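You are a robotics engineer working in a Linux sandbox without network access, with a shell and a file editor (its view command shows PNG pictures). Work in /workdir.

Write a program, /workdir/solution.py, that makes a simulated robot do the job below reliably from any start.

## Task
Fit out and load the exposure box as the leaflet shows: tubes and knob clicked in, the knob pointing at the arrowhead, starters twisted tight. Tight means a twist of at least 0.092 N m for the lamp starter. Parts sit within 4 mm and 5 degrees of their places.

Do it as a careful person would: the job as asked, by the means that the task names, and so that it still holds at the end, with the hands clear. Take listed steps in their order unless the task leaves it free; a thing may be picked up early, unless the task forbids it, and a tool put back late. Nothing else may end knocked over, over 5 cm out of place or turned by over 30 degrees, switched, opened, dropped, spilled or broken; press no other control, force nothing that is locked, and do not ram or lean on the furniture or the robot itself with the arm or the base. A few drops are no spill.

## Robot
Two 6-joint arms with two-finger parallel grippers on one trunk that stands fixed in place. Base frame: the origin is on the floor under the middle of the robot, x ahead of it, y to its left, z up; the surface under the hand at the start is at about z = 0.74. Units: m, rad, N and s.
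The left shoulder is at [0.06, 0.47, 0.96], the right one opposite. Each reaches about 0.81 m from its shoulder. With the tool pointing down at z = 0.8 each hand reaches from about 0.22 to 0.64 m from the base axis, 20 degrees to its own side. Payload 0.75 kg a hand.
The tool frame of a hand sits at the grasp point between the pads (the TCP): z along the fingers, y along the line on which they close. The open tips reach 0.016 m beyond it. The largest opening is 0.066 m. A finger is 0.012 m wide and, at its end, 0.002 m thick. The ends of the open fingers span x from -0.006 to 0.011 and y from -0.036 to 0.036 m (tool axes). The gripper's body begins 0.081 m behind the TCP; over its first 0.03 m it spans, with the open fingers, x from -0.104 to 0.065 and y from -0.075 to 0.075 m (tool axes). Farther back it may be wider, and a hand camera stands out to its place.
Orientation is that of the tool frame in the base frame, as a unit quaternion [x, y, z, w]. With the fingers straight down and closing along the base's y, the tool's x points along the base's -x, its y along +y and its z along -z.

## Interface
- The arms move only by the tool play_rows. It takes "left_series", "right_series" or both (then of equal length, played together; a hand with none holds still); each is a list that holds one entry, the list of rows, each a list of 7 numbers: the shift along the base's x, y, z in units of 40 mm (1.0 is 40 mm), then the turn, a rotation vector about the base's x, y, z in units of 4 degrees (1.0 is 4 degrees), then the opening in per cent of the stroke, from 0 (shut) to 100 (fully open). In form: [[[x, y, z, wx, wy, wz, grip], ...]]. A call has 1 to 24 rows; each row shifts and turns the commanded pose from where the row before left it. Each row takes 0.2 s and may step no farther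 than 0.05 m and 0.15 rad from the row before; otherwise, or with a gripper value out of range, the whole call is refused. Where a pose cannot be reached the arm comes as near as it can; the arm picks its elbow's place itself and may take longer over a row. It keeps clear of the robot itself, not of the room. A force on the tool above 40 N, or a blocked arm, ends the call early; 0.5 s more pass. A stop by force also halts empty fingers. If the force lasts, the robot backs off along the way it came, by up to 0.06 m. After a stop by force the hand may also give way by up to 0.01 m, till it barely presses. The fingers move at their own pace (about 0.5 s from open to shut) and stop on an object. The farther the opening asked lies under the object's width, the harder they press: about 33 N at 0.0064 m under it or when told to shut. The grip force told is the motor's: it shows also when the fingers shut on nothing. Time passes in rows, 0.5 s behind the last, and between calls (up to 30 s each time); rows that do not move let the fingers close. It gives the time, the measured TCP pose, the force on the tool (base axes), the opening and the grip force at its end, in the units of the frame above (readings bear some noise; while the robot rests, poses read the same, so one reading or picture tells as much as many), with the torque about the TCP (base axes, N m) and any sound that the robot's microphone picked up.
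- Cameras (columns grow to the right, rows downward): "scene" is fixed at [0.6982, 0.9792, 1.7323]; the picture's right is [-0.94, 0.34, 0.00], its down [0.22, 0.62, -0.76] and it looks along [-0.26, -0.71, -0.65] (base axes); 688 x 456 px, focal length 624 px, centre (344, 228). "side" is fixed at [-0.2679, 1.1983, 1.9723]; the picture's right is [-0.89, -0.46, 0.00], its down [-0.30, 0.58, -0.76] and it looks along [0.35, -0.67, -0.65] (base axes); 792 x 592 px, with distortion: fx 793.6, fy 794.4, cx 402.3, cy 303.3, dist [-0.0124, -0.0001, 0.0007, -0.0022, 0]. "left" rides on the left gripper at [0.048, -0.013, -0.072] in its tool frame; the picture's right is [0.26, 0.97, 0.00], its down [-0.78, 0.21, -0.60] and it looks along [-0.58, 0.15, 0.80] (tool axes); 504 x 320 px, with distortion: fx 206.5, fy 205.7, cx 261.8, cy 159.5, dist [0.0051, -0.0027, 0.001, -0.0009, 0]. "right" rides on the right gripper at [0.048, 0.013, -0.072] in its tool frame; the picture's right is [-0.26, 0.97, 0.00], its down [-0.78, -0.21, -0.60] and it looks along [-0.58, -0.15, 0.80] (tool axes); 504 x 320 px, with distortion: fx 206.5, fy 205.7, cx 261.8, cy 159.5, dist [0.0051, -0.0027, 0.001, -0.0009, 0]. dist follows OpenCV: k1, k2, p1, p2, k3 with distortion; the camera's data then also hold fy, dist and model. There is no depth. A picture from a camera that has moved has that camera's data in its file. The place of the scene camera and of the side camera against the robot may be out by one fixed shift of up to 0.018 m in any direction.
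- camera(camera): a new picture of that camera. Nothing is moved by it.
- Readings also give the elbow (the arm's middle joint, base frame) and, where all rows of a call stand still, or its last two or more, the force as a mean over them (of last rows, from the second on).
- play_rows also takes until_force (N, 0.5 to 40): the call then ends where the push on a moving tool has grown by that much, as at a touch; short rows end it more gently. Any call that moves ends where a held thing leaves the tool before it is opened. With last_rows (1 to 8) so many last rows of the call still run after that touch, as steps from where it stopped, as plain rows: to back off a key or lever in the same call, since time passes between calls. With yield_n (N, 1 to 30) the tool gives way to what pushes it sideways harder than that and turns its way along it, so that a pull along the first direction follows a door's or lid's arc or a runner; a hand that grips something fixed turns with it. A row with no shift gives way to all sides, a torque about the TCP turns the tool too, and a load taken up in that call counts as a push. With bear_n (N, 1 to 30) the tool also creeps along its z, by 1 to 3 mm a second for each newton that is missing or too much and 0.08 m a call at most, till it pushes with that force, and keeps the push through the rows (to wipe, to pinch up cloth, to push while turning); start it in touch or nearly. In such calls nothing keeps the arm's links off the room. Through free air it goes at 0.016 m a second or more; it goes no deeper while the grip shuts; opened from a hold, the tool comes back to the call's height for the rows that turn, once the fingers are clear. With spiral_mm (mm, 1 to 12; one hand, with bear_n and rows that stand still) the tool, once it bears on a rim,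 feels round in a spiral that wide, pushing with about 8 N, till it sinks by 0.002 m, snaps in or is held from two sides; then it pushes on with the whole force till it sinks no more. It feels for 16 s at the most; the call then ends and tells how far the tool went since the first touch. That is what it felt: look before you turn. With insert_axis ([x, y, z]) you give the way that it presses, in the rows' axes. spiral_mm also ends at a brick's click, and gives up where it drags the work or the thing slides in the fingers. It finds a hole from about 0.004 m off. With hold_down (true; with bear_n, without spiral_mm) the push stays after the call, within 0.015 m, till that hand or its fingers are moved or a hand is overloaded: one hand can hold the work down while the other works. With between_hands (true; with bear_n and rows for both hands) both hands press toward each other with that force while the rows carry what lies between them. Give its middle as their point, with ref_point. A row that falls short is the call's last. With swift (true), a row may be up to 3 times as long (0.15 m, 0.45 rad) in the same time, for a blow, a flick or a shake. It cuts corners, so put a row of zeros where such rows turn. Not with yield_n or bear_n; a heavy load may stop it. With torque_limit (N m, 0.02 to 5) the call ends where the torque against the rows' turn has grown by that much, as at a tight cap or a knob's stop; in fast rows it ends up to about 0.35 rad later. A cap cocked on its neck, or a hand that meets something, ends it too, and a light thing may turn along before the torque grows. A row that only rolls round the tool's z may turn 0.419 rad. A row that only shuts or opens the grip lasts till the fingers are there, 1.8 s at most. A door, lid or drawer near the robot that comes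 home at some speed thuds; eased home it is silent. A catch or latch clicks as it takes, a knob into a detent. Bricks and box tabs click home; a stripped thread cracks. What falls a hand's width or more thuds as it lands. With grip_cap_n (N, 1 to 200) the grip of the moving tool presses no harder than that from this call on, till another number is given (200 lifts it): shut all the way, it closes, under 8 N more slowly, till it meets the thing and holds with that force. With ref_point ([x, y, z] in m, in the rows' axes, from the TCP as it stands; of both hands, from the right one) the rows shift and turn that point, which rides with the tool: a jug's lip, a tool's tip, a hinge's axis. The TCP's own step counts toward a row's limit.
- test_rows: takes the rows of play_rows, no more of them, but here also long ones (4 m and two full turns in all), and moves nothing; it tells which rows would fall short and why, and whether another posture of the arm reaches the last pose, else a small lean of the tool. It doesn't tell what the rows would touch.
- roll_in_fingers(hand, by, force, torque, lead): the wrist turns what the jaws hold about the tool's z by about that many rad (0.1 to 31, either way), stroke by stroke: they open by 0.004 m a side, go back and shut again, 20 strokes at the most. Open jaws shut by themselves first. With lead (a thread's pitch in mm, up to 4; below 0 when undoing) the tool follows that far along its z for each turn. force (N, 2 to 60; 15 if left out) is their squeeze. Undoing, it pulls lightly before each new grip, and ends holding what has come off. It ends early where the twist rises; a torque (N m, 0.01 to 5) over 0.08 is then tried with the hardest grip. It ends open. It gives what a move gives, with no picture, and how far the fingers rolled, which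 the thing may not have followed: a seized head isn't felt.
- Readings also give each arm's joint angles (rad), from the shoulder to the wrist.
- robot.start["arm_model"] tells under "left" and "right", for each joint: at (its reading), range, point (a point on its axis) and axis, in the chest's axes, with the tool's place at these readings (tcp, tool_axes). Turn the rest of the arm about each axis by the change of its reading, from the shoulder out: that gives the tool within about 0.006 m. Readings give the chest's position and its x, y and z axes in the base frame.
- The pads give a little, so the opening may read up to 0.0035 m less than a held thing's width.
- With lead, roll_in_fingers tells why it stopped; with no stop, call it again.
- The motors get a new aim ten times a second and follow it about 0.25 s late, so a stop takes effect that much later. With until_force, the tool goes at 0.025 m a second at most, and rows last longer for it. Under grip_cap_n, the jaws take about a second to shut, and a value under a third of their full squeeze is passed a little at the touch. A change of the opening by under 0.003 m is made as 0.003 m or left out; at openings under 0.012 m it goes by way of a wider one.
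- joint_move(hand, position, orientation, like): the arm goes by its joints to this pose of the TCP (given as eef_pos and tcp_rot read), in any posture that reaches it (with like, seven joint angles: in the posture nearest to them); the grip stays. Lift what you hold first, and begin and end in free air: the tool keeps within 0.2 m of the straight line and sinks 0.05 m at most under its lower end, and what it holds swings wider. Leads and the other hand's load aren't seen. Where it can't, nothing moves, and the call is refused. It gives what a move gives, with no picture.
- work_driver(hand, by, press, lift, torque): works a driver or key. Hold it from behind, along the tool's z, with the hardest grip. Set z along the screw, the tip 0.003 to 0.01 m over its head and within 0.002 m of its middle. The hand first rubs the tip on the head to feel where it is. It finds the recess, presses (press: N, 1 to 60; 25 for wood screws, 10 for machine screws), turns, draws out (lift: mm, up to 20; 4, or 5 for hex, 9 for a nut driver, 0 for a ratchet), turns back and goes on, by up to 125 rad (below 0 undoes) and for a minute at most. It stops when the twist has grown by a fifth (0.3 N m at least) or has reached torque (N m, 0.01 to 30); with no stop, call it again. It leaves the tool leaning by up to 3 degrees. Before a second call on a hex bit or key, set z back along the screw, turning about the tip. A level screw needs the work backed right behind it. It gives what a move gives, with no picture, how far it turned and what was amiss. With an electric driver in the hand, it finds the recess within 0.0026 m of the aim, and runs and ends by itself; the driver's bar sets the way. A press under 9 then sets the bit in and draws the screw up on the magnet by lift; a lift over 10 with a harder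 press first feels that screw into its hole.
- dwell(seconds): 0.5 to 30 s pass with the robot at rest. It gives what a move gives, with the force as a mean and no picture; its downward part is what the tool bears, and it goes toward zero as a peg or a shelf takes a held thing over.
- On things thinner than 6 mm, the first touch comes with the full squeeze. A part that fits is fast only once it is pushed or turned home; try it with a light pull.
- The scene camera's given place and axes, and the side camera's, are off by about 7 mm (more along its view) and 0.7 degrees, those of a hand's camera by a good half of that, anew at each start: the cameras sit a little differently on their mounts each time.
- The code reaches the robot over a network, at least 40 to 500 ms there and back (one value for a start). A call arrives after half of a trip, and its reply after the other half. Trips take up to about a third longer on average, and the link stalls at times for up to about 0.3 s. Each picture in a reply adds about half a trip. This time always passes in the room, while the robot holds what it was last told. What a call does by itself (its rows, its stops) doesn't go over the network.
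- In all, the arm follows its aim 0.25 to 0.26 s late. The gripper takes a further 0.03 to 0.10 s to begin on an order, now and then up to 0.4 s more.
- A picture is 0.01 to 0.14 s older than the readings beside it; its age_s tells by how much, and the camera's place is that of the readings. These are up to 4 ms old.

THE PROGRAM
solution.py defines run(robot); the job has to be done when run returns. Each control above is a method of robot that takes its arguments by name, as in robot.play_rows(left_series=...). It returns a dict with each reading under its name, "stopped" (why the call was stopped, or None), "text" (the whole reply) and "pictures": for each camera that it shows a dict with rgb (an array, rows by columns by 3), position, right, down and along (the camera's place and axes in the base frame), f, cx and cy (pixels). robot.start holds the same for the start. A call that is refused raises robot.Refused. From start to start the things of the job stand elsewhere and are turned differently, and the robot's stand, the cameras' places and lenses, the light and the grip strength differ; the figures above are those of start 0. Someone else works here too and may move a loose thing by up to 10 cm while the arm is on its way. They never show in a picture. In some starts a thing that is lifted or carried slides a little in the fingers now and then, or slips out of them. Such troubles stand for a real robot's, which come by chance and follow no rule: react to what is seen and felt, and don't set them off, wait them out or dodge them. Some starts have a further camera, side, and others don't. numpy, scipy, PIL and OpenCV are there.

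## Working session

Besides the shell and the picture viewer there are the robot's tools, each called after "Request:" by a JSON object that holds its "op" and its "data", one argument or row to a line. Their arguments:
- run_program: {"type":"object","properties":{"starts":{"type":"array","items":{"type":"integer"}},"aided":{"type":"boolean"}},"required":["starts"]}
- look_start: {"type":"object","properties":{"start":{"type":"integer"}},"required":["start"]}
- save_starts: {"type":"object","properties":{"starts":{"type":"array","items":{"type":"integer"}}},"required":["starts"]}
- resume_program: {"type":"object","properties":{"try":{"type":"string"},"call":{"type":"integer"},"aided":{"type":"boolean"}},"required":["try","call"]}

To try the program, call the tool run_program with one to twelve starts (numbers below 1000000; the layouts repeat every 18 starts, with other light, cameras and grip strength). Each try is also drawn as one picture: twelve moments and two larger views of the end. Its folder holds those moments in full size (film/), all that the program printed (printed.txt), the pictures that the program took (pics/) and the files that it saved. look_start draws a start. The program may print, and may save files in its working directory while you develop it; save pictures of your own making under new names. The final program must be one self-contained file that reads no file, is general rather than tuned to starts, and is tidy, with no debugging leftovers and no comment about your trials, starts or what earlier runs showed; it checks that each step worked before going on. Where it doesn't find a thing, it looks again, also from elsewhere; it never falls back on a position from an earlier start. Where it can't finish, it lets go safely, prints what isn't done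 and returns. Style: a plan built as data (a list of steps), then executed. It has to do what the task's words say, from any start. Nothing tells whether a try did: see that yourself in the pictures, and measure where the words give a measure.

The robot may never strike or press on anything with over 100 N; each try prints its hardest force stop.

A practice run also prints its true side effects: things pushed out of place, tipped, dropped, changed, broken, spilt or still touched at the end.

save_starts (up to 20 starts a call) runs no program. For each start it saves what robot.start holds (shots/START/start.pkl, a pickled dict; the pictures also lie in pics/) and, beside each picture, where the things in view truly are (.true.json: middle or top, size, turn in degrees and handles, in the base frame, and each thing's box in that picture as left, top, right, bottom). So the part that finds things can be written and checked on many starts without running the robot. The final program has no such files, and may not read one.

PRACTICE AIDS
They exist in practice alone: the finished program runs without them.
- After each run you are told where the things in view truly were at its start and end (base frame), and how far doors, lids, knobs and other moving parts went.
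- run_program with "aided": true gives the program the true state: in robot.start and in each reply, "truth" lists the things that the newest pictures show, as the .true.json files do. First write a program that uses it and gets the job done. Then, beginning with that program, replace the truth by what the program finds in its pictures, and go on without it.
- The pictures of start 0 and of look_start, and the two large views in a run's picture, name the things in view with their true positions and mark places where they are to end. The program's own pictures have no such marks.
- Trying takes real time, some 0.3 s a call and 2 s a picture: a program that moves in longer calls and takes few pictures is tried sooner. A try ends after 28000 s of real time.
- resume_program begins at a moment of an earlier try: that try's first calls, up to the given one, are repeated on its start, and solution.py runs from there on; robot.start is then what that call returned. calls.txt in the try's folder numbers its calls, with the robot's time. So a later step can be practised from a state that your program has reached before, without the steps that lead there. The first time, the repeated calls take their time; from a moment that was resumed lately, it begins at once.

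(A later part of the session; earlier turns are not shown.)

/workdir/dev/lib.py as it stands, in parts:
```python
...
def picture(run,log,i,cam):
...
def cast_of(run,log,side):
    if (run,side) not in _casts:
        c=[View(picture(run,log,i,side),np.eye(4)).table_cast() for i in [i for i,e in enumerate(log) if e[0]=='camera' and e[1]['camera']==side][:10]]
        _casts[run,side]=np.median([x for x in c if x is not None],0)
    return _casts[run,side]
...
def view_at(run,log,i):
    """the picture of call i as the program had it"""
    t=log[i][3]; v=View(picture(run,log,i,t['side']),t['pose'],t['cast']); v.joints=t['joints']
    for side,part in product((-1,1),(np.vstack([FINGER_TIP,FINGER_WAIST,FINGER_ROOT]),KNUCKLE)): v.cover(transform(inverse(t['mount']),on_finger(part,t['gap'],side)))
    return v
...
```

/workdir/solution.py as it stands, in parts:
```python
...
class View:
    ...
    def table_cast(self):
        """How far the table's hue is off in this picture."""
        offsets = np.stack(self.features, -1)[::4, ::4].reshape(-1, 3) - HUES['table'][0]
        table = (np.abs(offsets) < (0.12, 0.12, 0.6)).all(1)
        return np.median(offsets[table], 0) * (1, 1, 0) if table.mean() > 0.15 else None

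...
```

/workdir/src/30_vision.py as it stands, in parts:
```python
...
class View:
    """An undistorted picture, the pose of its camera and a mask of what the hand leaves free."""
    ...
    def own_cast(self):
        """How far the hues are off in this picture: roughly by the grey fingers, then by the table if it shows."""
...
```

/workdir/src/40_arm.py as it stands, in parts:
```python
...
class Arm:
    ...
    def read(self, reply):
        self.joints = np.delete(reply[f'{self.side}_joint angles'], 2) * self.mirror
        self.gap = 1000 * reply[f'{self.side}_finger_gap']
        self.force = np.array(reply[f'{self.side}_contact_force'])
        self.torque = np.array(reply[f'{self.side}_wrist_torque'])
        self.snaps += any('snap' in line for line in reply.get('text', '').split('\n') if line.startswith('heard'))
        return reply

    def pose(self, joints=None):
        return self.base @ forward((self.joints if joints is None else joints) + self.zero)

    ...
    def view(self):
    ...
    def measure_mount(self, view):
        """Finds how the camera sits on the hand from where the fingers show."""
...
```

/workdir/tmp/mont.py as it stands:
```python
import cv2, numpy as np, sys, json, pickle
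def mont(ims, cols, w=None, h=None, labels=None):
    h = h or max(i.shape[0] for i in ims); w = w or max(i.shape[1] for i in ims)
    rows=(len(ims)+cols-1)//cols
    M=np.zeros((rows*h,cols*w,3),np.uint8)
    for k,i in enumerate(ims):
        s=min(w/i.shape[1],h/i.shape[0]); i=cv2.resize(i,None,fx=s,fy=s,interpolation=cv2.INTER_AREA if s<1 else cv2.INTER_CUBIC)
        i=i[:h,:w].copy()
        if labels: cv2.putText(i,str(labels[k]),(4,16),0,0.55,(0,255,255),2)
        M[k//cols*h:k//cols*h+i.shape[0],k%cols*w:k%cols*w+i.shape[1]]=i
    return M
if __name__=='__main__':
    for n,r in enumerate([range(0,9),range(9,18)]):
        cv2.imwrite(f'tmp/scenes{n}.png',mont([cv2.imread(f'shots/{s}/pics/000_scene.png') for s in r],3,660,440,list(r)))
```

```bash
cd /workdir; cat src/80_handling.py src/85_fitting.py src/88_plan.py src/90_main.py; cat dev/all.py dev/tools.py dev/lib.py
```

```text
# ---------------------------------------------------------------------------------------------------------------
# Taking, carrying and leaving things
# ---------------------------------------------------------------------------------------------------------------

HOVER = 50.0
BETWEEN_PADS = shift(PAD_MIDDLE, 0, 9)


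def lifted(pose, height):
    return shift(z=height) @ pose


def has_hold(arm):
    return abs(arm.gap - arm.grasp.width + 1.5) < 4


def carried(arm):
    """The held thing as it stands in the room."""
    return Thing(arm.held.kind, arm.pose() @ arm.held.pose)


def look_in_hand(arm):
    """Takes a picture and finds in it how the thing lies between the fingers."""
    if not has_hold(arm):
        raise Setback(f'the {arm.held.kind} is not between the fingers')
    view, thing, pads = arm.view(), carried(arm), arm.pose() @ BETWEEN_PADS
    lever = norm(thing.middle - place(pads)) + thing.shape.radius
    angles = np.linspace(-3, 3, 7) * min(5 / lever, 0.14)
    turns = combine(turn(Y, angles), turn(X, angles if lever > 100 else [0]))
    offsets = np.array([(x, 0, z) for x, z in product(np.linspace(-9, 9, 9), repeat=2)]) @ pads[:3, :3].T
    poses = pads @ turns @ inverse(pads) @ thing.pose
    scores = np.array([agreement(view, thing.shape, pose, offsets)[0] for pose in poses])
    which, where = np.unravel_index(scores.argmax(), scores.shape)
    spread = (3, 0.5, 3, 0.05 if lever > 100 else 0.02, 0.1, 0.03)
    kept, slid = (scored_fit(view, thing.kind, pose, spread, pads, (), (10, 6, 4, 3, 2.5), 0.85)
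                  for pose in (thing.pose, shift(*offsets[where]) @ poses[which]))
    arm.held.pose = inverse(arm.pose()) @ (slid if slid[1] > kept[1] + 0.07 else kept)[0]
    return view


def close_on(arm, room, thing, tool):
    """Comes down around the thing, grips it and lifts it."""
    room.misses.append(tool)
    arm.glide(lifted(tool, 24))
    arm.settle(lifted(tool, 24), tolerance=1.3)
    if arm.glide(tool, 8, touching=True)['stopped'] or arm.pose()[Z, 3] > tool[Z, 3] + 5:
        raise Setback(f'the fingers met something at the {thing.kind}')
    arm.grip(0)
    miss = to_vector(inverse(arm.pose()) @ tool) * (1, 0, 1, 0, 1, 0)
    arm.held, arm.origin = Thing(thing.kind, from_vector(miss) @ inverse(tool) @ thing.pose), thing.pose
    if not has_hold(arm):
        arm.held = None
        raise Setback(f'the fingers did not shut on the {thing.kind}')
    room.things.remove(thing)
    room.misses.pop()
    arm.glide(lifted(arm.pose(), 25))


def let_go(arm, room, spare=10.0):
    """Opens the fingers and draws them up; gives the thing."""
    thing = carried(arm)
    arm.glide(arm.pose(), touching=True)
    arm.grip(arm.grasp.width + spare)
    arm.held = None
    room.things.append(thing)
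    arm.glide(lifted(arm.pose(), HOVER))
    return thing


def set_down(arm, room, pose):
    """Leaves the held thing at this pose, on a level."""
    travel(arm, room, arm.solve(lifted(pose @ inverse(arm.held.pose), 30)))
    look_in_hand(arm)
    tool = pose @ inverse(arm.held.pose)
    arm.glide(lifted(tool, 8))
    arm.glide(lifted(tool, -2), 4, touching=True)
    thing = let_go(arm, room, arm.grasp.opening - arm.grasp.width)
    offset = place(thing.pose) - place(pose)
    thing.pose = shift(*offset * (1, 1, offset[Z] > 4)) @ pose
    return thing


def choose(arms, room, kind, goal, steepest, begun):
    """A loose thing of the kind and its next leg: the one that is under way, else the nearest that can be taken."""
    if not room.loose(kind) and not look_for(arms, room, lambda: room.loose(kind), [kind], room.lost.get(kind)):
        raise Failure(f'no {kind} was found')
    for thing in sorted(room.loose(kind), key=lambda thing: norm(thing.middle - begun)):
        if leg := next_leg(arms, room, thing, goal, steepest):
            return thing, leg
    raise Setback(f'no grasp takes a {kind} to its place')


def fetch(arms, room, kind, goal, steepest):
    """Ends with a thing of the kind in a hand that can take it to the goal; gives that arm and the goal as gripped."""
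    begun = place(goal)
    for _ in range(10):
        thing, leg = choose(arms, room, kind, goal, steepest, begun)
        arm, planned, begun = leg.arm, thing.pose, thing.middle
        make_way(arms, room, arm)
        arm.grasp, arm.opening, room.lost[kind] = leg.grasp, leg.grasp.opening, begun
        travel(arm, room, arm.solve(lifted(leg.tool, HOVER)))
        room.update(arm.view(), [kind], thing)
        tool = thing.pose @ inverse(planned) @ leg.tool
        change = difference(tool, leg.tool)
        if thing not in room.things or norm(change[:3]) > 8 or norm(change[3:]) > 0.15:
            continue
        close_on(arm, room, thing, tool)
        if leg.last:
            return arm, leg.end
        begun = set_down(arm, room, leg.end).middle
    raise Setback(f'the {kind} could not be brought')
# ---------------------------------------------------------------------------------------------------------------
# Putting the parts in their places
# ---------------------------------------------------------------------------------------------------------------

TIGHT_READING = 0.17
FEELING = [(0, 0), (0, 0)] + [(r * np.cos(a), r * np.sin(a)) for r, a in zip(np.linspace(1.2, 2.6, 7), 2.4 * np.arange(7))]


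@dataclass
class Step:
    """A part goes to a pose in the frame of its base. It meets its guide at the entry height above that pose,
    slides down it to the rest height, and is then made fast."""
    name: str
    kind: str
    base: str
    pose: np.ndarray
    entry: float
    rest: float = 0.0
    fasten: object = None
    steepest: float = 36 * DEG


def base_of(room, step):
    return next(thing for thing in room.all(step.base) if thing.fitted)


def as_seen(view, room, arm, base):
    """How the picture has the base moved from where it is known: that is what is left of the arm's errors."""
    others = room.besides(base) + ([carried(arm)] if arm.held else [])
    spread = (2, 2, 1.5, 0.005, 0.005, 0.008 if base is room.box else 0.02)
    return fit(view, base.shape, base.pose, spread, view.pose, others, (7, 4, 3, 2.5))[0] @ inverse(base.pose)


def above(arm, goal):
    return carried(arm).pose[Z, 3] - goal[Z, 3]


def lower_into(arm, room, step, goal):
    """Brings the held part down into its guide, feeling around for it; gives the goal as the arm has it."""
    lowest = shift(z=arm.held.shape.corners[0, Z]) if step.kind != 'tube' else shift()
    travel(arm, room, arm.solve(lifted(goal @ inverse(arm.held.pose), step.entry + 22)))
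    for x, y in FEELING:
        arm.glide(lifted(goal @ inverse(arm.held.pose), step.entry + 6))
        aim = as_seen(look_in_hand(arm), room, arm, base_of(room, step)) @ goal
        tool = shift(x, y) @ aim @ inverse(arm.held.pose)
        centres, radii = hand_spheres(arm.gap)
        if joint_margin(arm.solve(tool)) < -0.1 or room.clearance(transform(tool, centres), radii) < -3:
            raise Setback(f'the {step.kind} has slid too far in the fingers')
        arm.settle(lifted(tool, step.entry + 5), place(arm.held.pose @ lowest))
        arm.glide(lifted(tool, max(step.entry - 5, step.rest)), 4, touching=True)
        if above(arm, aim) > step.entry - 2.5:
            arm.glide(arm.pose(), push=-9 * UP)
        if above(arm, aim) < max(step.entry - 2.5, step.rest + 1):
            arm.glide(lifted(tool, step.rest - 1.5), 5, touching=True)
            if above(arm, aim) < step.rest + 3:
                return aim
    raise Setback(f'the {step.kind} did not go into its place')


def push_till_snap(arm, tool):
    snaps = arm.snaps
    for force in (14, 21, 26, 30):
        if arm.glide(shift(*(place(arm.pose()) - place(tool)) * (0.5, 0.5, 0)) @ tool, 3, push=-force * UP)['stopped']:
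            break
        if arm.snaps > snaps:
            break
    return arm.snaps > snaps


def click_in(arm, room, goal, aim):
    """Pushes the part home while it is held, and with the fingertips if it slides in them."""
    snapped = push_till_snap(arm, aim @ inverse(arm.held.pose))
    thing = let_go(arm, room, 7)
    if not snapped:
        top = place(aim) * (1, 1, 0) + UP * transform(aim, thing.shape.points)[:, Z].max()
        tool = shift(*top - place(arm.pose() @ shift(PAD_MIDDLE, 0, 16))) @ arm.pose()
        arm.grip(7 if thing.kind == 'tube' else 12)
        arm.settle(lifted(tool, 10), np.array([PAD_MIDDLE, 0, 16]))
        arm.glide(lifted(tool, 2), 4, touching=True)
        snapped = push_till_snap(arm, tool)
        arm.glide(lifted(arm.pose(), HOVER))
    return thing, snapped


def twisting_strokes(arm, room, goal):
    """The longest run of tool poses that turn a starter clockwise, with the tool as upright as can be."""
    tools = goal @ turn(Z, -circle(90)) @ np.array([[grasp.pose] for grasp in GRASPS['starter'][:len(TILTS)]])
    joints = arm.solve(tools)
    centres, radii = hand_spheres(30)
    usable = (joint_margin(joints) > 0.02) & (room.clearance(transform(tools, centres), radii) > 1)
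    usable &= np.abs(joints - np.roll(joints, -1, 1)).max(-1) < 0.3
    runs = np.cumprod([np.roll(usable, -k, 1) for k in range(36)], 0).sum(0)
    merit = runs - 0.45 * np.abs(TILTS)[:, None] - 0.5 * norm(joints - arm.joints) - 100 * (runs < 4)
    tilt, first = np.unravel_index(merit.argmax(), merit.shape)
    return np.roll(tools[tilt], -first, 0)[:runs[tilt, first] + 1]


def twist_tight(arm, room, goal, aim):
    """Turns the starter, stroke by stroke, till the twist at the wrist shows that it is at its stop."""
    thing = let_go(arm, room, 12)
    thing.pose, turned, firm = goal, 0.0, 0
    room.things.remove(thing)
    stroke = twisting_strokes(arm, room, goal)
    room.things.append(thing)
    while turned < 230 * DEG and firm < 2 and len(stroke) > 3:
        travel(arm, room, arm.solve(lifted(stroke[0], 30)))
        tools = as_seen(arm.view(), room, arm, room.box) @ stroke
        arm.settle(lifted(tools[0], 22), place(BETWEEN_PADS), 1.0)
        arm.glide(tools[0], 8, touching=True)
        arm.grip(0)
        done = 0
        while done < len(tools) - 1 and firm < 2:
            count = max(3, int((84 * DEG - turned) / (4 * DEG)))
            part = tools[done + 1:done + 1 + count]
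            arm.drive(arm.solve(part[::-2][::-1]), push=-5 * UP)
            done, turned = done + len(part), turned + len(part) * 4 * DEG
            firm += turned > 90 * DEG and abs(arm.torque @ arm.pose()[:3, Z]) > TIGHT_READING
        arm.grip(33)
        arm.glide(lifted(arm.pose(), 30))
    arm.glide(lifted(arm.pose(), 20))
    return thing, firm >= 2


def misfit(arm, room, step, thing, goal):
    """Looks at a part that was let go; gives how far (mm) and by what angle it is off its place."""
    view = arm.view()
    moved, others = as_seen(view, room, arm, base_of(room, step)), room.besides(thing)
    results = [scored_fit(view, thing.kind, pose, (3, 3, 3, 0.04, 0.04, 0.08), None, others, (9, 6, 4, 3, 2.5))
               for pose in (moved @ goal, thing.pose)]
    pose, score, _ = max(results, key=lambda result: result[1])
    thing.pose = inverse(moved) @ pose
    error = difference(thing.pose, goal)
    return (norm(error[:3]), norm(error[3:])) if score > 0.5 * LOOKS[thing.kind].enough else (np.inf, np.inf)


def carry_out(arms, room, step):
    goal = base_of(room, step).pose @ step.pose
    arm, goal = fetch(arms, room, step.kind, goal, step.steepest)
    aim = lower_into(arm, room, step, goal)
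    thing, fast = step.fasten(arm, room, goal, aim) if step.fasten else (let_go(arm, room, 8), True)
    distance, angle = misfit(arm, room, step, thing, goal)
    if not fast:
        raise Setback(f'the {step.kind} is not fast')
    if step.fasten and distance < 8 and angle < 15 * DEG:
        thing.pose = goal
    elif distance > 3.8 or angle > 4 * DEG:
        raise Setback(f'the {step.kind} is {distance:.1f} mm and {angle / DEG:.1f} degrees off its place')
    thing.fitted = True


def recover(arms, room):
    """Leaves the hands empty and clear: what is still held goes back to where it was taken."""
    for arm in arms:
        if arm.held and has_hold(arm):
            arm.glide(lifted(arm.pose(), 30))
            set_down(arm, room, arm.origin)
        elif not is_parked(arm):
            if arm.held:
                room.lost[arm.held.kind], arm.held = carried(arm).middle, None
            arm.grip(max(arm.gap + 10, 30))
            arm.glide(lifted(arm.pose(), 40))
# ---------------------------------------------------------------------------------------------------------------
# The plan, in the leaflet's order
# ---------------------------------------------------------------------------------------------------------------

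ATTEMPTS = 5
PLAN = [
    *(Step(f'tube {number}', 'tube', 'box', shift(x, WELL_Y, 22) @ turn(Z, np.pi / 2) @ LYING, 17, 1.5, click_in)
      for number, x in enumerate(CLIP_XS[::-1], 1)),
    *(Step(f'starter {number}', 'starter', 'box', shift(x, SOCKET_Y, 40.5), 12, 0.5, twist_tight)
      for number, x in enumerate(SOCKET_XS[::-1], 1)),
    Step('knob', 'knob', 'box', shift(*SHAFT, 34.8), 10, 1.5, click_in),
    Step('glass', 'glass', 'box', shift(0, WELL_Y, LEDGE_Z), 5.5),
    Step('screen', 'screen', 'box', shift(0, WELL_Y, LEDGE_Z + PANE_Z), 13),
    Step('pad', 'pad', 'screen', shift(z=2), 26),
    *(Step(f'weight {number}', 'weight', 'pad', shift(0, y, 21), 29) for number, y in enumerate((PIN_Y, -PIN_Y), 1)),
]
def persist(arms, room, step):
    """Carries out a step, starting over after each setback."""
    for attempt in range(1, ATTEMPTS + 1):
        try:
            return carry_out(arms, room, step)
        except Setback as setback:
            print(f'{step.name}, attempt {attempt}: {setback}')
            recover(arms, room)
    raise Failure(f'gave up on {step.name}')


def run(robot):
    arms, room, waiting = [Arm(robot, 'left'), Arm(robot, 'right')], Room(), list(PLAN)
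    try:
        survey(arms, room)
        while waiting:
            persist(arms, room, waiting[0])
            print(f'{waiting.pop(0).name}: done')
    except (Failure, robot.Refused) as trouble:
        print(f'Stopped: {trouble}. Not done: {", ".join(step.name for step in waiting)}.')
    try:
        recover(arms, room)
        make_way(arms, room)
    except (Failure, robot.Refused) as trouble:
        print(f'The arms are not parked: {trouble}.')
# whole program, logged
# development only
import pickle as _pk, time as _time, sys as _sys, traceback as _tb
np.set_printoptions(precision=0, suppress=True, linewidth=200, legacy="1.25")
def _callers():
    f, out = _sys._getframe(2), []
    while f:
        if f.f_code.co_name not in ('g', 'call', '<lambda>', '<module>'): out.append(f.f_code.co_name)
        if f.f_code.co_name == 'run': break
        f = f.f_back
    return out[::-1]
class Rec:
    def __init__(s, robot):
        s._r = robot; s.start = robot.start; s.Refused = robot.Refused; s.step = 'survey'; s.room = None
        s.log = [('start', {}, s._strip(robot.start), {})]; s.time = 0; s.first = 0; Rec.me = s
    def _strip(s, r):
        r = dict(r)
        if r.get('pictures'): r['pictures'] = {c: {k: v for k, v in p.items() if k != 'rgb'} for c, p in r['pictures'].items()}
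        return r
    def __getattr__(s, name):
        f = getattr(s._r, name)
        def call(**kw):
            r = f(**kw); s.log.append((name, kw, s._strip(r), dict(step=s.step, stack=_callers(), cpu=_time.process_time()))); s.time = r.get('time_s', s.time); return r
        return call
    def tag(s, **kw): s.log[-1][3].update(kw)
    def note(s, *a): s.log[-1][3].setdefault('notes', []).append(' '.join(map(str, a)))
    def save(s): _pk.dump(s.log, open('log.pkl', 'wb'))
def _wrap(cls, name, after):
    f = getattr(cls, name)
    def g(s, *a, **k):
        r = f(s, *a, **k); after(s, r, *a, **k); return r
    setattr(cls, name, g)
def _after(name, after):
    f = globals()[name]
    def g(*a, **k):
        r = f(*a, **k); after(r, *a, **k); return r
    globals()[name] = g
def _things(room): return room and [(t.kind, t.pose, t.fitted) for t in room.things]
_wrap(Arm, 'view', lambda s, v: s.robot.tag(side=s.side, joints=s.joints, gap=s.gap, pose=v.pose, mount=s.mount, zero=s.zero, base=s.base, cast=v.cast, held=s.held and (s.held.kind, s.held.pose), things=_things(s.robot.room)))
_wrap(Arm, 'command', lambda s, r, aims, **k: s.robot.tag(side=s.side, joints=s.joints, aim=s.aim, aims=np.array(aims), pose=s.pose(), held=s.held and (s.held.kind, s.held.pose)))
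_wrap(Arm, 'drive', lambda s, r, path, push=NO_PUSH, **k: s.robot.tag(path=np.array(path), push=push, goal=s.pose(path[-1])))
_wrap(Room, '__init__', lambda s, r: setattr(Rec.me, 'room', s))
_wrap(Room, 'update', lambda s, r, *a, **k: Rec.me.tag(things_after=_things(s)))
_wrap(Setback, '__init__', lambda s, r, text: Rec.me.note('SETBACK', text))
_after('look_in_hand', lambda v, arm: Rec.me.tag(held_after=arm.held.pose))
_after('as_seen', lambda M, view, room, arm, base: Rec.me.tag(as_seen=M))
_after('misfit', lambda r, *a: Rec.me.note('misfit', np.round(r[0], 1), np.round(r[1] / DEG, 1)))
_after('next_leg', lambda l, arms, room, thing, *a: Rec.me.note('leg', l and (l.arm.side, GRASPS[thing.kind].index(l.grasp), l.grasp.width, round(angle_between(l.tool[:3, Z], -UP) / DEG), place(thing.pose), place(l.end), l.last)))
def true_pose(t):
    c = np.array(t['centre']) * 1000 - [0, 0, 740]; a = t['yaw'] * DEG; n = t['name']
    kind = next(k for k in ('box', 'leaflet', 'rest', 'tube', 'starter', 'knob', 'glass', 'screen', 'pad', 'weight', '') if k in n)
    if kind == 'tube' or kind == 'starter' and 60 < t['tilt'] < 120: return kind, shift(*c) @ turn(Z, a) @ LYING
    if kind == 'starter': return kind, shift(*c) @ turn(Y, t['tilt'] * DEG)
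    if kind == 'leaflet': return kind, shift(c[0], c[1], 0) @ turn(Z, a + 90 * DEG) @ shift(x=-96.5) @ turn(Y, 36 * DEG)
    return kind, shift(c[0], c[1], c[2] - 500 * t['size'][2]) @ turn(Z, a + 90 * DEG)
def extra(r):
    return [l for l in r['text'].split('\n') if l and not l.startswith(('left_', 'right_', 'time_s', 'chest', 'left joints', 'right joints'))]
def checkpoint(robot, name, arms, room):
    n = len(robot.log) - 1 + robot.first
    _pk.dump((n, [{k: (v.__dict__ if isinstance(v, (Thing, Grasp)) else v) for k, v in a.__dict__.items() if k != 'robot'} for a in arms], {k: ([t.__dict__ for t in v] if k == 'things' else v) for k, v in room.__dict__.items()}), open(f'ck_{n}_{name.replace(" ", "")}.pkl', 'wb'))
    return n
def restore(robot, path):
    robot.first, As, R = _pk.load(open(path, 'rb')); arms = []
    for d in As:
        a = Arm.__new__(Arm); a.__dict__.update(d); a.robot = robot; a.held = a.held and Thing(**a.held); a.grasp = a.grasp and Grasp(**a.grasp); arms.append(a)
    room = Room(); room.__dict__.update(R); room.things = [Thing(**t) for t in room.things]
    return arms, room
_persist, _run = persist, run
def persist(arms, room, step):
    Rec.me.step = step.name; checkpoint(Rec.me, step.name, arms, room); Rec.me.tag(box=room.box.pose); Rec.me.save()
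    return _persist(arms, room, step)
_print = print
def print(*a):
    if not str(a[0]).endswith(': done'): _print(f'[{len(Rec.me.log) - 1}]', *a)
def run(robot):
    robot = Rec(robot)
    try: globals().get('main', _run)(robot)
    finally: robot.save(); _print('time', robot.time, 'cpu', round(_time.process_time()), 'calls', len(robot.log))
"""loads the sources as one namespace, for offline work"""
import glob as _g, pickle, json, os, time, sys
sys.path.insert(0,'/workdir/tmp')
for _f in sorted(_g.glob('/workdir/src/[1-8]*.py')): exec(compile(open(_f).read(),_f,'exec'))
from mont import mont
np.set_printoptions(precision=2,suppress=True,linewidth=200)
def load(run): return pickle.load(open(f'/workdir/runs/{run}/log.pkl','rb'))
_maps={}
def picture(run,log,i,cam):
    if run not in _maps:
        m={}
        for c in('left','right','scene','side'):
            files=sorted(_g.glob(f'/workdir/runs/{run}/pics/*_{c}.png'),key=lambda f:int(os.path.basename(f).split('_')[0]))
            idx=[k for k,e in enumerate(log) if c in (e[2].get('pictures') or {})]
            m.update({(k,c):f for k,f in zip(idx[::-1],files[::-1])})
        _maps[run]=m
    return dict(log[i][2]['pictures'][cam],rgb=cv2.imread(_maps[run][i,cam])[:,:,::-1].copy())
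def draw(v,items=(),k=2,mask=False,gamma=0.75):
    im=255*(np.clip(v.rgb[:,:,::-1],0,255)/255)**gamma
    if mask: im[...,2]+=60*(1-v.free)
    im=cv2.resize(np.clip(im,0,255).astype(np.uint8),None,fx=k,fy=k,interpolation=cv2.INTER_CUBIC)
    for kind,M in items:
        for p in (visible_edges(v,SHAPES[kind],M,())[1]+0.5)*k-0.5: cv2.circle(im,(int(p[0]*16),int(p[1]*16)),12,(0,0,255),-1,cv2.LINE_AA,4)
    return im
def show(ims,cols,w,h,labels=None): cv2.imwrite('/workdir/tmp/a.png',mont(ims,cols,w,h,labels) if labels else mont(ims,cols,w,h))
def told(p):
    M=shift(*(np.array(p['position'])*1000-[0,0,740])); M[:3,:3]=Rotation.from_matrix(np.array([p['right'],p['down'],p['along']]).T).as_matrix(); return M
def tcp(r,s):
    M=shift(*(np.array(r[s+'_eef_pos'])*1000-[0,0,740])); M[:3,:3]=Rotation.from_quat(r[s+'_tcp_rot']).as_matrix(); return M
def plot(D,w=420,h=280,title='',dots=False,x=None):
    D=np.asarray(D,float).reshape(len(D),-1); im=np.full((h,w,3),255,np.uint8); lo,hi=min(D.min(),0),max(D.max(),0)+1e-9
    x=np.arange(len(D)) if x is None else np.asarray(x,float); xs=35+(x-x.min())/max(np.ptp(x),1e-9)*(w-45); fy=lambda y:h-12-(y-lo)/(hi-lo)*(h-30)
    st=10**np.floor(np.log10((hi-lo)/2)); st*=2 if (hi-lo)/st>10 else 1
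    for y in np.arange(np.ceil(lo/st)*st,hi,st): cv2.line(im,(30,int(fy(y))),(w,int(fy(y))),(215,215,215) if abs(y)>1e-9 else (0,0,0)); cv2.putText(im,f'{y:g}'[:5],(0,int(fy(y))+4),0,.38,(0,0,0))
    for c,d in zip([(0,0,220),(0,160,0),(220,0,0),(0,170,220),(200,0,200),(120,120,120)],D.T):
        P=np.c_[xs,fy(d)].astype(np.int32)
        if dots:
            for p in P: cv2.circle(im,tuple(p),2,c,-1)
        else: cv2.polylines(im,[P],False,c,1,cv2.LINE_AA)
    cv2.putText(im,f'{title} x:{x.min():.3g}..{x.max():.3g}',(40,12),0,.45,(0,0,0)); return im
exec(open('/workdir/dev/tools.py').read().split('def true_pose')[1].split('def extra')[0].join(['def true_pose','']))
_casts={}
def cast_of(run,log,side):
    if (run,side) not in _casts:
        c=[View(picture(run,log,i,side),np.eye(4)).table_cast() for i in [i for i,e in enumerate(log) if e[0]=='camera' and e[1]['camera']==side][:10]]
        _casts[run,side]=np.median([x for x in c if x is not None],0)
    return _casts[run,side]
def views(run,whats,log=None):
    """(view, tags, true things in the estimated world) with the final calibration"""
    log=log or load(run); cal={t['side']:t['cal'] for _,_,_,t in log if 'cal' in t}
    tb=[true_pose(t)[1] for e in log for t in e[2].get('truth',[]) if 'box' in t['name']][0]; W=views.W=cal["right"][3]@inverse(tb)
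    for i,(n,kw,r,t) in enumerate(log):
        if n=='camera' and t.get('what') in whats:
            zero,base,mount=cal[t['side']][:3]; v=View(picture(run,log,i,t['side']),base@forward(t['joints']+zero)@mount,cast_of(run,log,t['side']))
            for side,part in product((-1,1),(np.vstack([FINGER_TIP,FINGER_WAIST,FINGER_ROOT]),KNUCKLE)): v.cover(transform(inverse(mount),on_finger(part,t['gap'],side)))
            T=[true_pose(x) for x in r['truth']]
            yield v,t,[Thing(k,W@M) for k,M in T if k in SHAPES]
def crop(v,items,k=3,pad=12):
    uv=np.vstack([v.project(transform(M,SHAPES[kd].points)) for kd,M in items]); lo=np.clip(uv.min(0)-pad,0,v.size-8).astype(int)*k; hi=np.clip(uv.max(0)+pad,8,v.size).astype(int)*k
    return draw(v,items,k)[lo[1]:hi[1],lo[0]:hi[0]]
RUNS8=[f'008_start{n}' for n in(0,2,3,6,10,15)]
def layout(k):
    """arms and a room from the truth of a saved start"""
    class R: start=pickle.load(open(f'/workdir/shots/{k}/start.pkl','rb'))
    T={}
    for f in _g.glob(f'/workdir/shots/{k}/pics/*.true.json'):
        for t in json.load(open(f))['things']: T[t['name'],tuple(np.round(t['centre'],2))]=t
    room=Room(); room.things+=[Thing(*true_pose(t)) for t in T.values() if true_pose(t)[0] in SHAPES]
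    room.box.fitted=True; room.bare=5.*((GRID[...,0]>room.box.pose[0,3]-200)&(abs(GRID[...,1])<650))
    for t in T.values():
        if "rest" in t["name"]: room.covered=9.*(abs(transform(inverse(true_pose(t)[1]),GRID)[...,:2])<52).all(-1)
    return [Arm(R,'left'),Arm(R,'right')],room
def shots_of(run,whats,log=None):
    """(index, view as the program had it, tags, true things in the estimated world)"""
    log=log or load(run); cal={t['side']:t['cal'] for _,_,_,t in log if 'cal' in t}
    tb=[true_pose(t)[1] for e in log for t in e[2].get('truth',[]) if 'box' in t['name']][0]; W=views.W=cal["right"][3]@inverse(tb)
    for i,(n,kw,r,t) in enumerate(log):
        if n=='camera' and t.get('what') in whats:
            v=View(picture(run,log,i,t['side']),t['pose'],cast_of(run,log,t['side']))
            for side,part in product((-1,1),(np.vstack([FINGER_TIP,FINGER_WAIST,FINGER_ROOT]),KNUCKLE)): v.cover(transform(inverse(t['mount']),on_finger(part,t['gap'],side)))
            yield i,v,t,[Thing(k,W@M) for k,M in map(true_pose,r['truth']) if k in SHAPES]

def view_at(run,log,i):
    """the picture of call i as the program had it"""
    t=log[i][3]; v=View(picture(run,log,i,t['side']),t['pose'],t['cast']); v.joints=t['joints']
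    for side,part in product((-1,1),(np.vstack([FINGER_TIP,FINGER_WAIST,FINGER_ROOT]),KNUCKLE)): v.cover(transform(inverse(t['mount']),on_finger(part,t['gap'],side)))
    return v
def world(log):
    """true -> estimated world"""
    return [t['box'] for *_,t in log if 'box' in t][0]@inverse([true_pose(t)[1] for e in log for t in e[2].get('truth',[]) if 'box' in t['name']][0])
```

```bash
cd /workdir; cat tmp/t24.py tmp/t31.py dev/tr.py dev/pv.py dev/mock.py build.sh; ls runs
```

```text
# replay the survey of logged runs with the present code
exec(open('/workdir/dev/lib.py').read())
from multiprocessing import Pool
def job(run):
    log=load(run); t0=time.time()
    class R: start=log[0][2]
    arms=[Arm(R,'left'),Arm(R,'right')]; A={a.side:a for a in arms}; room=Room(); V=[]; T={}
    for i,e in enumerate(log):
        t=e[3]
        if t.get('step','survey')!='survey': break
        for x in e[2].get('truth',[]): T[x['name'],tuple(np.round(x['centre'],2))]=true_pose(x)
        if e[0]!='camera' or 'look_for' in t['stack']: continue
        a=A[t['side']]; a.gap=t['gap']; v=view_at(run,log,i); len(a.mounts)<14 and a.measure_mount(v); t['mount']=a.mount; v=view_at(run,log,i); v.pose=a.pose(v.joints)@a.mount; V.append((a,v))
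        if not room.all('box'):
            P=find_box(v)
            if P is None: continue
            room.things.append(Thing('box',P,True))
        sight_box(arms,a,room,v)
    W=room.box.pose@inverse([M for k,M in T.values() if k=='box'][0])
    P=find_leaflet(reposed(V),room.box); room.things.append(Thing('leaflet',P,True))
    for v in reposed(V)[::-1]: room.update(v)
    o=f'{run} {time.time()-t0:.0f}s n={[len(a.sightings) for a in arms]} missing {room.missing()} '
    for x in room.things:
        c=[W@M for k,M in T.values() if k==x.kind]
        if c and x.kind!='box':
            M=min(c,key=lambda M:norm(place(M)-place(x.pose))); d=difference(x.pose,M)
            o+=x.kind[:3]+'(%.0f,%.0f,%.0f'%tuple(d[:3])+(f';{d[5]/DEG:.0f}' if x.kind in('glass','knob') else '')+') '
    return o
print(*Pool(2).map(job,sys.argv[1:]),sep='\n')
# replay the box sightings
exec(open('/workdir/dev/lib.py').read())
from multiprocessing import Pool
_fit=fit
def job(run):
    log=load(run); out=[]; ims=[]
    class R: start=log[0][2]
    arms=[Arm(R,'left'),Arm(R,'right')]; A={a.side:a for a in arms}; room=Room()
    def spy(view,shape,pose,*a,**k):
        P,s=_fit(view,shape,pose,*a,**k); spy.last=(P,s); return P,s
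    globals()['fit']=spy
    for i,e in enumerate(log):
        t=e[3]
        if t.get('step','survey')!='survey': break
        if e[0]!='camera' or 'look_for' in t['stack']: continue
        a=A[t['side']]; a.gap=t['gap']; v=view_at(run,log,i); len(a.mounts)<14 and a.measure_mount(v); t['mount']=a.mount; v=view_at(run,log,i); v.pose=a.pose(v.joints)@a.mount
        if not room.all('box'):
            P=find_box(v)
            if P is None: continue
            room.things.append(Thing('box',P,True))
        spy.last=None; B=room.box.pose; seen=agreement(v,room.box.shape,B)[1]; n=len(a.sightings); sight_box(arms,a,room,v)
        if spy.last:
            out.append(f"{a.side[0]}{i}:{seen:.1f}/{spy.last[1]:.2f}/{norm(difference(spy.last[0],B)[:3]):.0f}"+('' if len(a.sightings)>n else '!'))
            if spy.last[1]<.45: ims.append((draw(v,[('box',spy.last[0])],1),f'{run} {i}'))
    return run+' '+' '.join(out),ims
R=Pool(2).map(job,sys.argv[1:])
for o,_ in R: print(o)
ims=[x for _,m in R for x in m][:12]
if ims: show([x[0] for x in ims],3,504,320,[x[1] for x in ims])
"""trace: python dev/tr.py RUN [first last | step]"""
exec(open('/workdir/dev/lib.py').read())
np.set_printoptions(precision=1)
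run=sys.argv[1]; log=load(run) if run!='mock' else pickle.load(open('/workdir/tmp/log.pkl','rb'))
a=sys.argv[2:]
tb=[true_pose(t)[1] for e in log for t in e[2].get('truth',[]) if 'box' in t['name']]; eb=[t['box'] for *_,t in log if 'box' in t]
W=eb[0]@inverse(tb[0]) if tb and eb else None
def V(v,d=1): return '('+','.join(f'{x:.{d}f}' for x in v)+')'
if not a:
    last=None
    for i,(n,kw,r,t) in enumerate(log):
        if t.get('step')!=last: last=t.get('step'); print(f"\n{i} t={r.get('time_s',0):.0f} cpu={t.get('cpu',0):.0f} {last}:",end=' ')
        for x in t.get('notes',[]): print(f'[{i}]',x,end=' ')
        if r.get('stopped'): print(f'[{i}] STOP',r['stopped'][:40],end=' ')
    print(); sys.exit()
for i,(n,kw,r,t) in enumerate(log):
    if not (int(a[0])<=i<=int(a[1]) if a[0].isdigit() else t.get('step','').replace(' ','')==a[0]): continue
    st='>'.join(x for x in t.get('stack',[])[-4:] if x not in('command','drive','run','persist','carry_out','view')); s=t.get('side')
    o=f'{i} {s and s[0]} {st}'
    if n=='play_rows' and 'pose' not in t: continue
    if n=='play_rows':
        o+=' '+V(place(t['pose']))
        if 'goal' in t: o+=' err'+V(place(t['pose'])-place(t['goal']))
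        if np.any(t.get('push',0)): o+=f" push{-t['push'][2]:.0f}"
        if 'travel' not in st: o+=' F'+V(r[s+'_contact_force'],0)+f" g{1000*r[s+'_finger_gap']:.1f}"
        if 'twist' in st: o+=f" Tz{r[s+'_wrist_torque'][2]:.2f} j6 {t['joints'][5]/DEG:.0f}"
        if t['held'] and 'travel' not in st: o+=' held'+V(place(t['pose']@t['held'][1]))
        if t['held'] and 'travel' not in st and W is not None and r.get('truth'):
            P=t['pose']@t['held'][1]; T=[(W@true_pose(x)[1],x['tilt']) for x in r['truth'] if true_pose(x)[0]==t['held'][0]]
            if T: M,tl=min(T,key=lambda M:norm(place(M[0])-place(P))); o+=' true'+V(place(M))+f' {tl:.0f}'+(f' yaw{np.arctan2(M[1,0],M[0,0])/DEG:.0f}/{np.arctan2(P[1,0],P[0,0])/DEG:.0f}' if t['held'][0] in('knob','screen','pad','glass') else '')
        o+=' '.join(' '+l[:90] for l in r['text'].split('\n') if l.startswith('heard') or 'reach' in l)+(' STOP '+r['stopped'][:60] if r.get('stopped') else '')
    elif n=='camera':
        if 'as_seen' in t: o+=' seen'+V(place(t['as_seen']@t['pose']@inverse(t['mount']))-place(t['pose']@inverse(t['mount'])))
        if 'held_after' in t:
            d=difference(t['held_after'],t['held'][1]); o+=' inhand'+V(d[:3])+V(d[3:]/DEG)
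            if W is not None:
                P=t['pose']@inverse(t['mount'])@t['held_after']; T=[W@M for k,M in map(true_pose,r['truth']) if k==t['held'][0]]
                if T: M=min(T,key=lambda M:norm(place(M)-place(P))); o+=' est-true'+V(place(P)-place(M))+' tilt%.1f'%min(x['tilt'] if true_pose(x)[0]==t['held'][0] and norm(place(W@true_pose(x)[1])-place(M))<.1 else 999 for x in r['truth'])
    print(o,*[x.replace('array','').replace('np.True_','T').replace('np.False_','F') for x in t.get('notes',[])])
"""pictures: python dev/pv.py [-r] RUN:i,j,k ...   (-r: raw, no overlay)"""
exec(open('/workdir/dev/lib.py').read())
ims=[];lab=[]; raw='-r' in sys.argv
for a in sys.argv[1:]:
    if ':' not in a: continue
    run,idx=a.split(':'); log=load(run)
    for i in map(int,idx.split(',')):
        t=log[i][3]; v=view_at(run,log,i); it=[]
        if t['held']: it=[(t['held'][0],t['pose']@inverse(t['mount'])@t.get('held_after',t['held'][1]))]
        it+=[(k,M) for k,M,f in t.get('things_after',t['things']) if k not in('stand','leaflet') and not(t['held'] and not f)]
        ims.append(draw(v,[] if raw else it,2)); lab.append(f"{run} {i} {t['stack'][-2]}")
n=len(ims); cols=1 if n==1 else 2 if n<=6 else 3; w={1:1008,2:756,3:504}[cols]
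show(ims,cols,w,w*320//504,lab)
"""smoke test: python dev/mock.py START  (kinematic robot, crude pictures)"""
import sys, pickle, numpy as np, cv2, os
os.chdir('/workdir/tmp'); S={}; exec(compile(open('/workdir/solution.py').read(),'solution.py','exec'),S); globals().update({k:v for k,v in S.items() if k[0]!='_'})
exec(open('/workdir/dev/tools.py').read().split('def true_pose')[1].split('def extra')[0].join(['def true_pose','']))
RGB=dict(teal=(52,80,95),steel=(170,180,180),white=(225,228,222),paper=(215,220,215),wood=(190,150,85),dark=(50,52,50),lilac=(180,175,220),green=(70,145,95),pink=(190,90,140),brown=(150,88,55),red=(190,62,57),hole=(60,20,20),ply=(190,155,100),plastic=(225,228,222),black=(50,52,50))
class Mock:
    class Refused(Exception): pass
    def __init__(s,k):
        s.start=pickle.load(open(f'/workdir/shots/{k}/start.pkl','rb')); import json,glob
        T={}
        for f in glob.glob(f'/workdir/shots/{k}/pics/*.true.json'):
            for t in json.load(open(f))['things']: T[t['name'],tuple(np.round(t['centre'],2))]=t
        s.start['truth']=list(T.values()); s.things=[Thing(*true_pose(t)) for t in T.values() if true_pose(t)[0] in SHAPES]; s.t=0
        s.A={c:Arm(s,c) for c in('left','right')}; s.cmd={c:forward(a.joints) for c,a in s.A.items()}; s.held={}
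        pass
    def reply(s,**k):
        r=dict(stopped=None,text='',time_s=s.t,**k)
        for c,a in s.A.items(): r.update({c+'_joint angles':np.insert(np.round(a.joints/.001534)*.001534*a.mirror,2,0),c+'_finger_gap':a.gap/1000,c+'_contact_force':[0,0,0],c+'_wrist_torque':[0,0,0],c+'_finger_force':0})
        return r
    def play_rows(s,**kw):
        fr=sys._getframe(); names=[]
        while fr: names.append(fr.f_code.co_name); fr=fr.f_back
        for c,a in s.A.items():
            for row in kw.get(c+'_series',[[]])[0]:
                v=np.array(row[:6])*np.repeat([40,4*DEG],3); assert norm(v[:3])<=50 and norm(v[3:])<=.15 and 0<=row[6]<=100 and len(kw[c+'_series'][0])<=24
                s.cmd[c]=displaced(s.cmd[c],v); q=backward(s.cmd[c]); a.joints=a.joints if 'push_till_snap' in names else np.clip(a.joints,q-.95*a.leads(a.joints,np.ones(6),np.zeros(3)),q-.95*a.leads(a.joints,-np.ones(6),np.zeros(3))); s.t+=.2; g=row[6]*.66
                if c in s.held:
                    t,M=s.held[c]; t.pose=a.pose()@M
                    if g<=a.gap: continue
                    del s.held[c]
                if g<a.gap:
                    for t in s.things:
                        ys=np.linspace(-a.gap/2,a.gap/2,67); d=t.shape.distance(transform(inverse(t.pose)@a.pose(),np.c_[0*ys+3,ys,0*ys+11]))
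                        if t.kind not in('box','rest') and (d<0).any() and np.ptp(ys[d<0])>g:
                            g=np.ptp(ys[d<0]); s.held[c]=t,shift(y=-ys[d<0].mean())@inverse(a.pose())@t.pose
                a.gap=g
        s.t+=.7; r=s.reply()
        if 'push_till_snap' in names: r['text']='heard: snap'
        if 'twist_tight' in names: r['left_wrist_torque']=r['right_wrist_torque']=[0,0,.25]
        return r
    def camera(s,camera):
        a=s.A[camera]; p=dict(s.start['pictures'][camera],dist=[0]*5); v=View(p,a.pose()@a.mount); s.t+=.5
        px=np.stack(np.meshgrid(np.arange(504.),np.arange(320.)),-1).reshape(-1,2); R=v.rays(px); P=v.on_level(px,0)
        im=np.where(((P[:,0]>190)&(P[:,0]<850)&(abs(P[:,1])<700))[:,None],(140.,117,94),(110.,130,125)); D=np.full(len(px),1e5)
        for t in s.things:
            M=inverse(t.pose)@v.pose; k=np.flatnonzero(norm(np.cross(unit(R),transform(inverse(M),[t.shape.middle])[0]))<t.shape.radius)
            if not len(k): continue
            d,c,f=t.shape.cast(place(M),R[k]@M[:3,:3].T); h=d<D[k]; D[k[h]]=d[h]
            for n in set(c[h]): m=h&(c==n); im[k[m]]=np.outer(np.array([.7,.82,1,.88])[f[m]],RGB[n])
        im=im.reshape(320,504,3).astype(np.uint8)
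        for side in(-1,1):
            for part in(np.vstack([FINGER_TIP,FINGER_WAIST]),KNUCKLE): cv2.fillConvexPoly(im,cv2.convexHull((16*v.pixels(transform(inverse(a.mount),on_finger(part,a.gap,side)))).astype(np.int32)),(35,35,35),cv2.LINE_AA,4)
        return dict(pictures={camera:dict(p,rgb=im)},text='',stopped=None,truth=s.start['truth'])
    def __getattr__(s,n): return lambda **k: s.reply()
S['run'](Mock(int(sys.argv[1])))
#!/bin/bash
# build.sh [dev files]  -> solution.py ; without an argument the final program
cd /workdir
files=$(ls src/[1-9]*.py); if [ -n "$1" ]; then files="$files dev/tools.py $*"; fi
python - $files <<'P'
import sys
open('solution.py','w').write('\n\n\n'.join(open(f).read().strip('\n') for f in sys.argv[1:])+'\n')
P
python -c "import ast;ast.parse(open('/workdir/solution.py').read())" && wc -l solution.py
002_start1
003_start1
004_start1
005_start1
006_start0
006_start11
006_start13
006_start8
007_start0
007_start6
008_start0
008_start10
008_start15
008_start2
008_start3
008_start6
009_start2
010_start11
010_start2
011_start2
012_start0
012_start1
013_start1
014_start0
014_start3
014_start8
015_start3
016_start3
017_start0
017_start3
017_start8
018_start18
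018_start20
018_start24
018_start29
018_start30
018_start34
```

```bash
cd /workdir; python - <<'E'
import re
s=open('dev/lib.py').read()
s=s.replace("c=[View(picture(run,log,i,side),np.eye(4)).table_cast() for i in [i for i,e in enumerate(log) if e[0]=='camera' and e[1]['camera']==side][:10]]",
"c=[view_at(run,log,i,0).own_cast() for i in [i for i,e in enumerate(log) if e[0]=='camera' and e[1]['camera']==side][:18]]")
s=s.replace('''def view_at(run,log,i):
    """the picture of call i as the program had it"""
    t=log[i][3]; v=View(picture(run,log,i,t['side']),t['pose'],t['cast']); v.joints=t['joints']''','''def view_at(run,log,i,cast=1):
    """the picture of call i as the program had it"""
    t=log[i][3]; v=View(picture(run,log,i,t['side']),t['pose'],cast_of(run,log,t['side']) if cast else np.zeros(3)); v.joints=t['joints']''')
s+='''
def replay_view(a,run,log,i):
    """Arm.view of the present code on a logged picture"""
    t=log[i][3]; a.joints,a.gap=t['joints'],t['gap']
    class R:
        @staticmethod
        def camera(camera): return dict(pictures={camera:picture(run,log,i,camera)})
    a.robot=R; return a.view()
'''
open('dev/lib.py','w').write(s)
for f in('tmp/t24.py','tmp/t31.py'):
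    s=open(f).read()
    s=s.replace("a.gap=t['gap']; v=view_at(run,log,i); len(a.mounts)<14 and a.measure_mount(v); t['mount']=a.mount; v=view_at(run,log,i); v.pose=a.pose(v.joints)@a.mount","v=replay_view(a,run,log,i)")
    open(f,'w').write(s)
E
time python tmp/t24.py 018_start{18,20,24,29,30,34} 017_start{0,3,8}
```

```text
018_start18 20s n=[2, 11] missing [] lea(-3,-7,0) scr(3,3,-0) gla(8,-1,0;-0) sta(-2,-2,-1) sta(-1,1,-0) sta(-0,1,0) pad(-3,1,-0) kno(-0,-1,0;-1) wei(-1,1,0) wei(-1,-1,-0) tub(-1,1,1) tub(-0,0,-0) tub(-1,-1,1) 
018_start20 22s n=[8, 10] missing ['starter'] lea(-8,-1,0) sta(1,-2,0) scr(1,1,-0) gla(1,1,-0;0) tub(0,-2,-1) tub(-1,-1,-1) tub(-0,-1,-1) sta(-2,1,0) wei(-2,-1,-0) wei(-1,-1,-0) pad(-2,-0,-0) kno(-0,-1,0;0) 
018_start24 24s n=[9, 11] missing [] lea(-8,7,0) sta(0,-0,0) wei(-1,1,0) scr(-0,-1,-0) gla(1,2,-0;0) tub(0,-0,-1) sta(-0,1,0) sta(1,-0,0) pad(-1,-1,-0) tub(-0,-1,-1) kno(-0,1,0;0) wei(1,-0,-0) tub(1,0,1) 
018_start29 23s n=[10, 11] missing ['pad'] lea(-3,2,0) sta(0,0,0) scr(-0,-1,-0) gla(0,-1,-1;0) tub(-0,-1,-0) sta(-1,0,0) sta(-1,-0,-0) tub(-0,-1,-0) tub(-1,-1,-0) kno(-1,0,0;1) wei(-1,-0,-0) wei(-1,-0,-0) 
018_start30 23s n=[12, 10] missing [] lea(-6,-0,0) scr(-1,-0,-0) gla(1,-0,-0;-0) tub(2,-3,-3) tub(0,-1,-1) sta(-0,-0,-0) kno(-2,0,0;3) sta(-1,-0,0) tub(1,-1,-0) sta(-1,0,0) pad(-1,1,-0) wei(-1,-0,-0) wei(-1,0,0) 
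018_start34 23s n=[10, 10] missing [] lea(-1,3,0) pad(-0,-1,-0) scr(-0,1,-0) gla(1,1,-0;0) tub(-4,-0,-4) sta(-0,0,0) sta(-4,0,0) sta(-4,0,0) tub(-3,-0,-7) tub(-1,-1,-1) kno(-4,-0,0;-1) wei(-2,1,-0) wei(-2,0,-0) 
017_start0 24s n=[8, 11] missing [] lea(-1,-2,0) scr(1,1,-0) gla(3,1,-0;-0) tub(2,0,0) sta(1,0,-0) sta(-0,-1,0) sta(2,1,0) pad(-0,-1,-0) kno(-0,-3,0;1) wei(2,0,-0) wei(2,-1,-0) tub(2,-1,-0) tub(2,1,0) 
017_start3 22s n=[10, 12] missing [] lea(-8,9,0) sta(0,-0,-0) sta(-1,0,0) scr(1,-0,-0) gla(2,-0,-1;0) tub(0,-0,-1) tub(-1,1,-2) sta(-2,1,0) pad(-2,1,-0) tub(1,0,-1) wei(-2,2,-0) kno(-2,2,0;1) wei(-1,0,-0) 
017_start8 27s n=[9, 11] missing [] lea(-8,-4,0) sta(-0,-0,0) scr(-0,-0,-0) gla(0,-1,0;0) tub(-1,0,-1) sta(0,-1,0) wei(-1,-1,0) tub(-0,-1,-1) kno(-0,-1,0;1) pad(-1,-1,-0) wei(-2,-1,-0) tub(0,-1,0) sta(0,-0,-1) 
real	1m55.446s
user	3m25.709s
sys	0m2.260s
```

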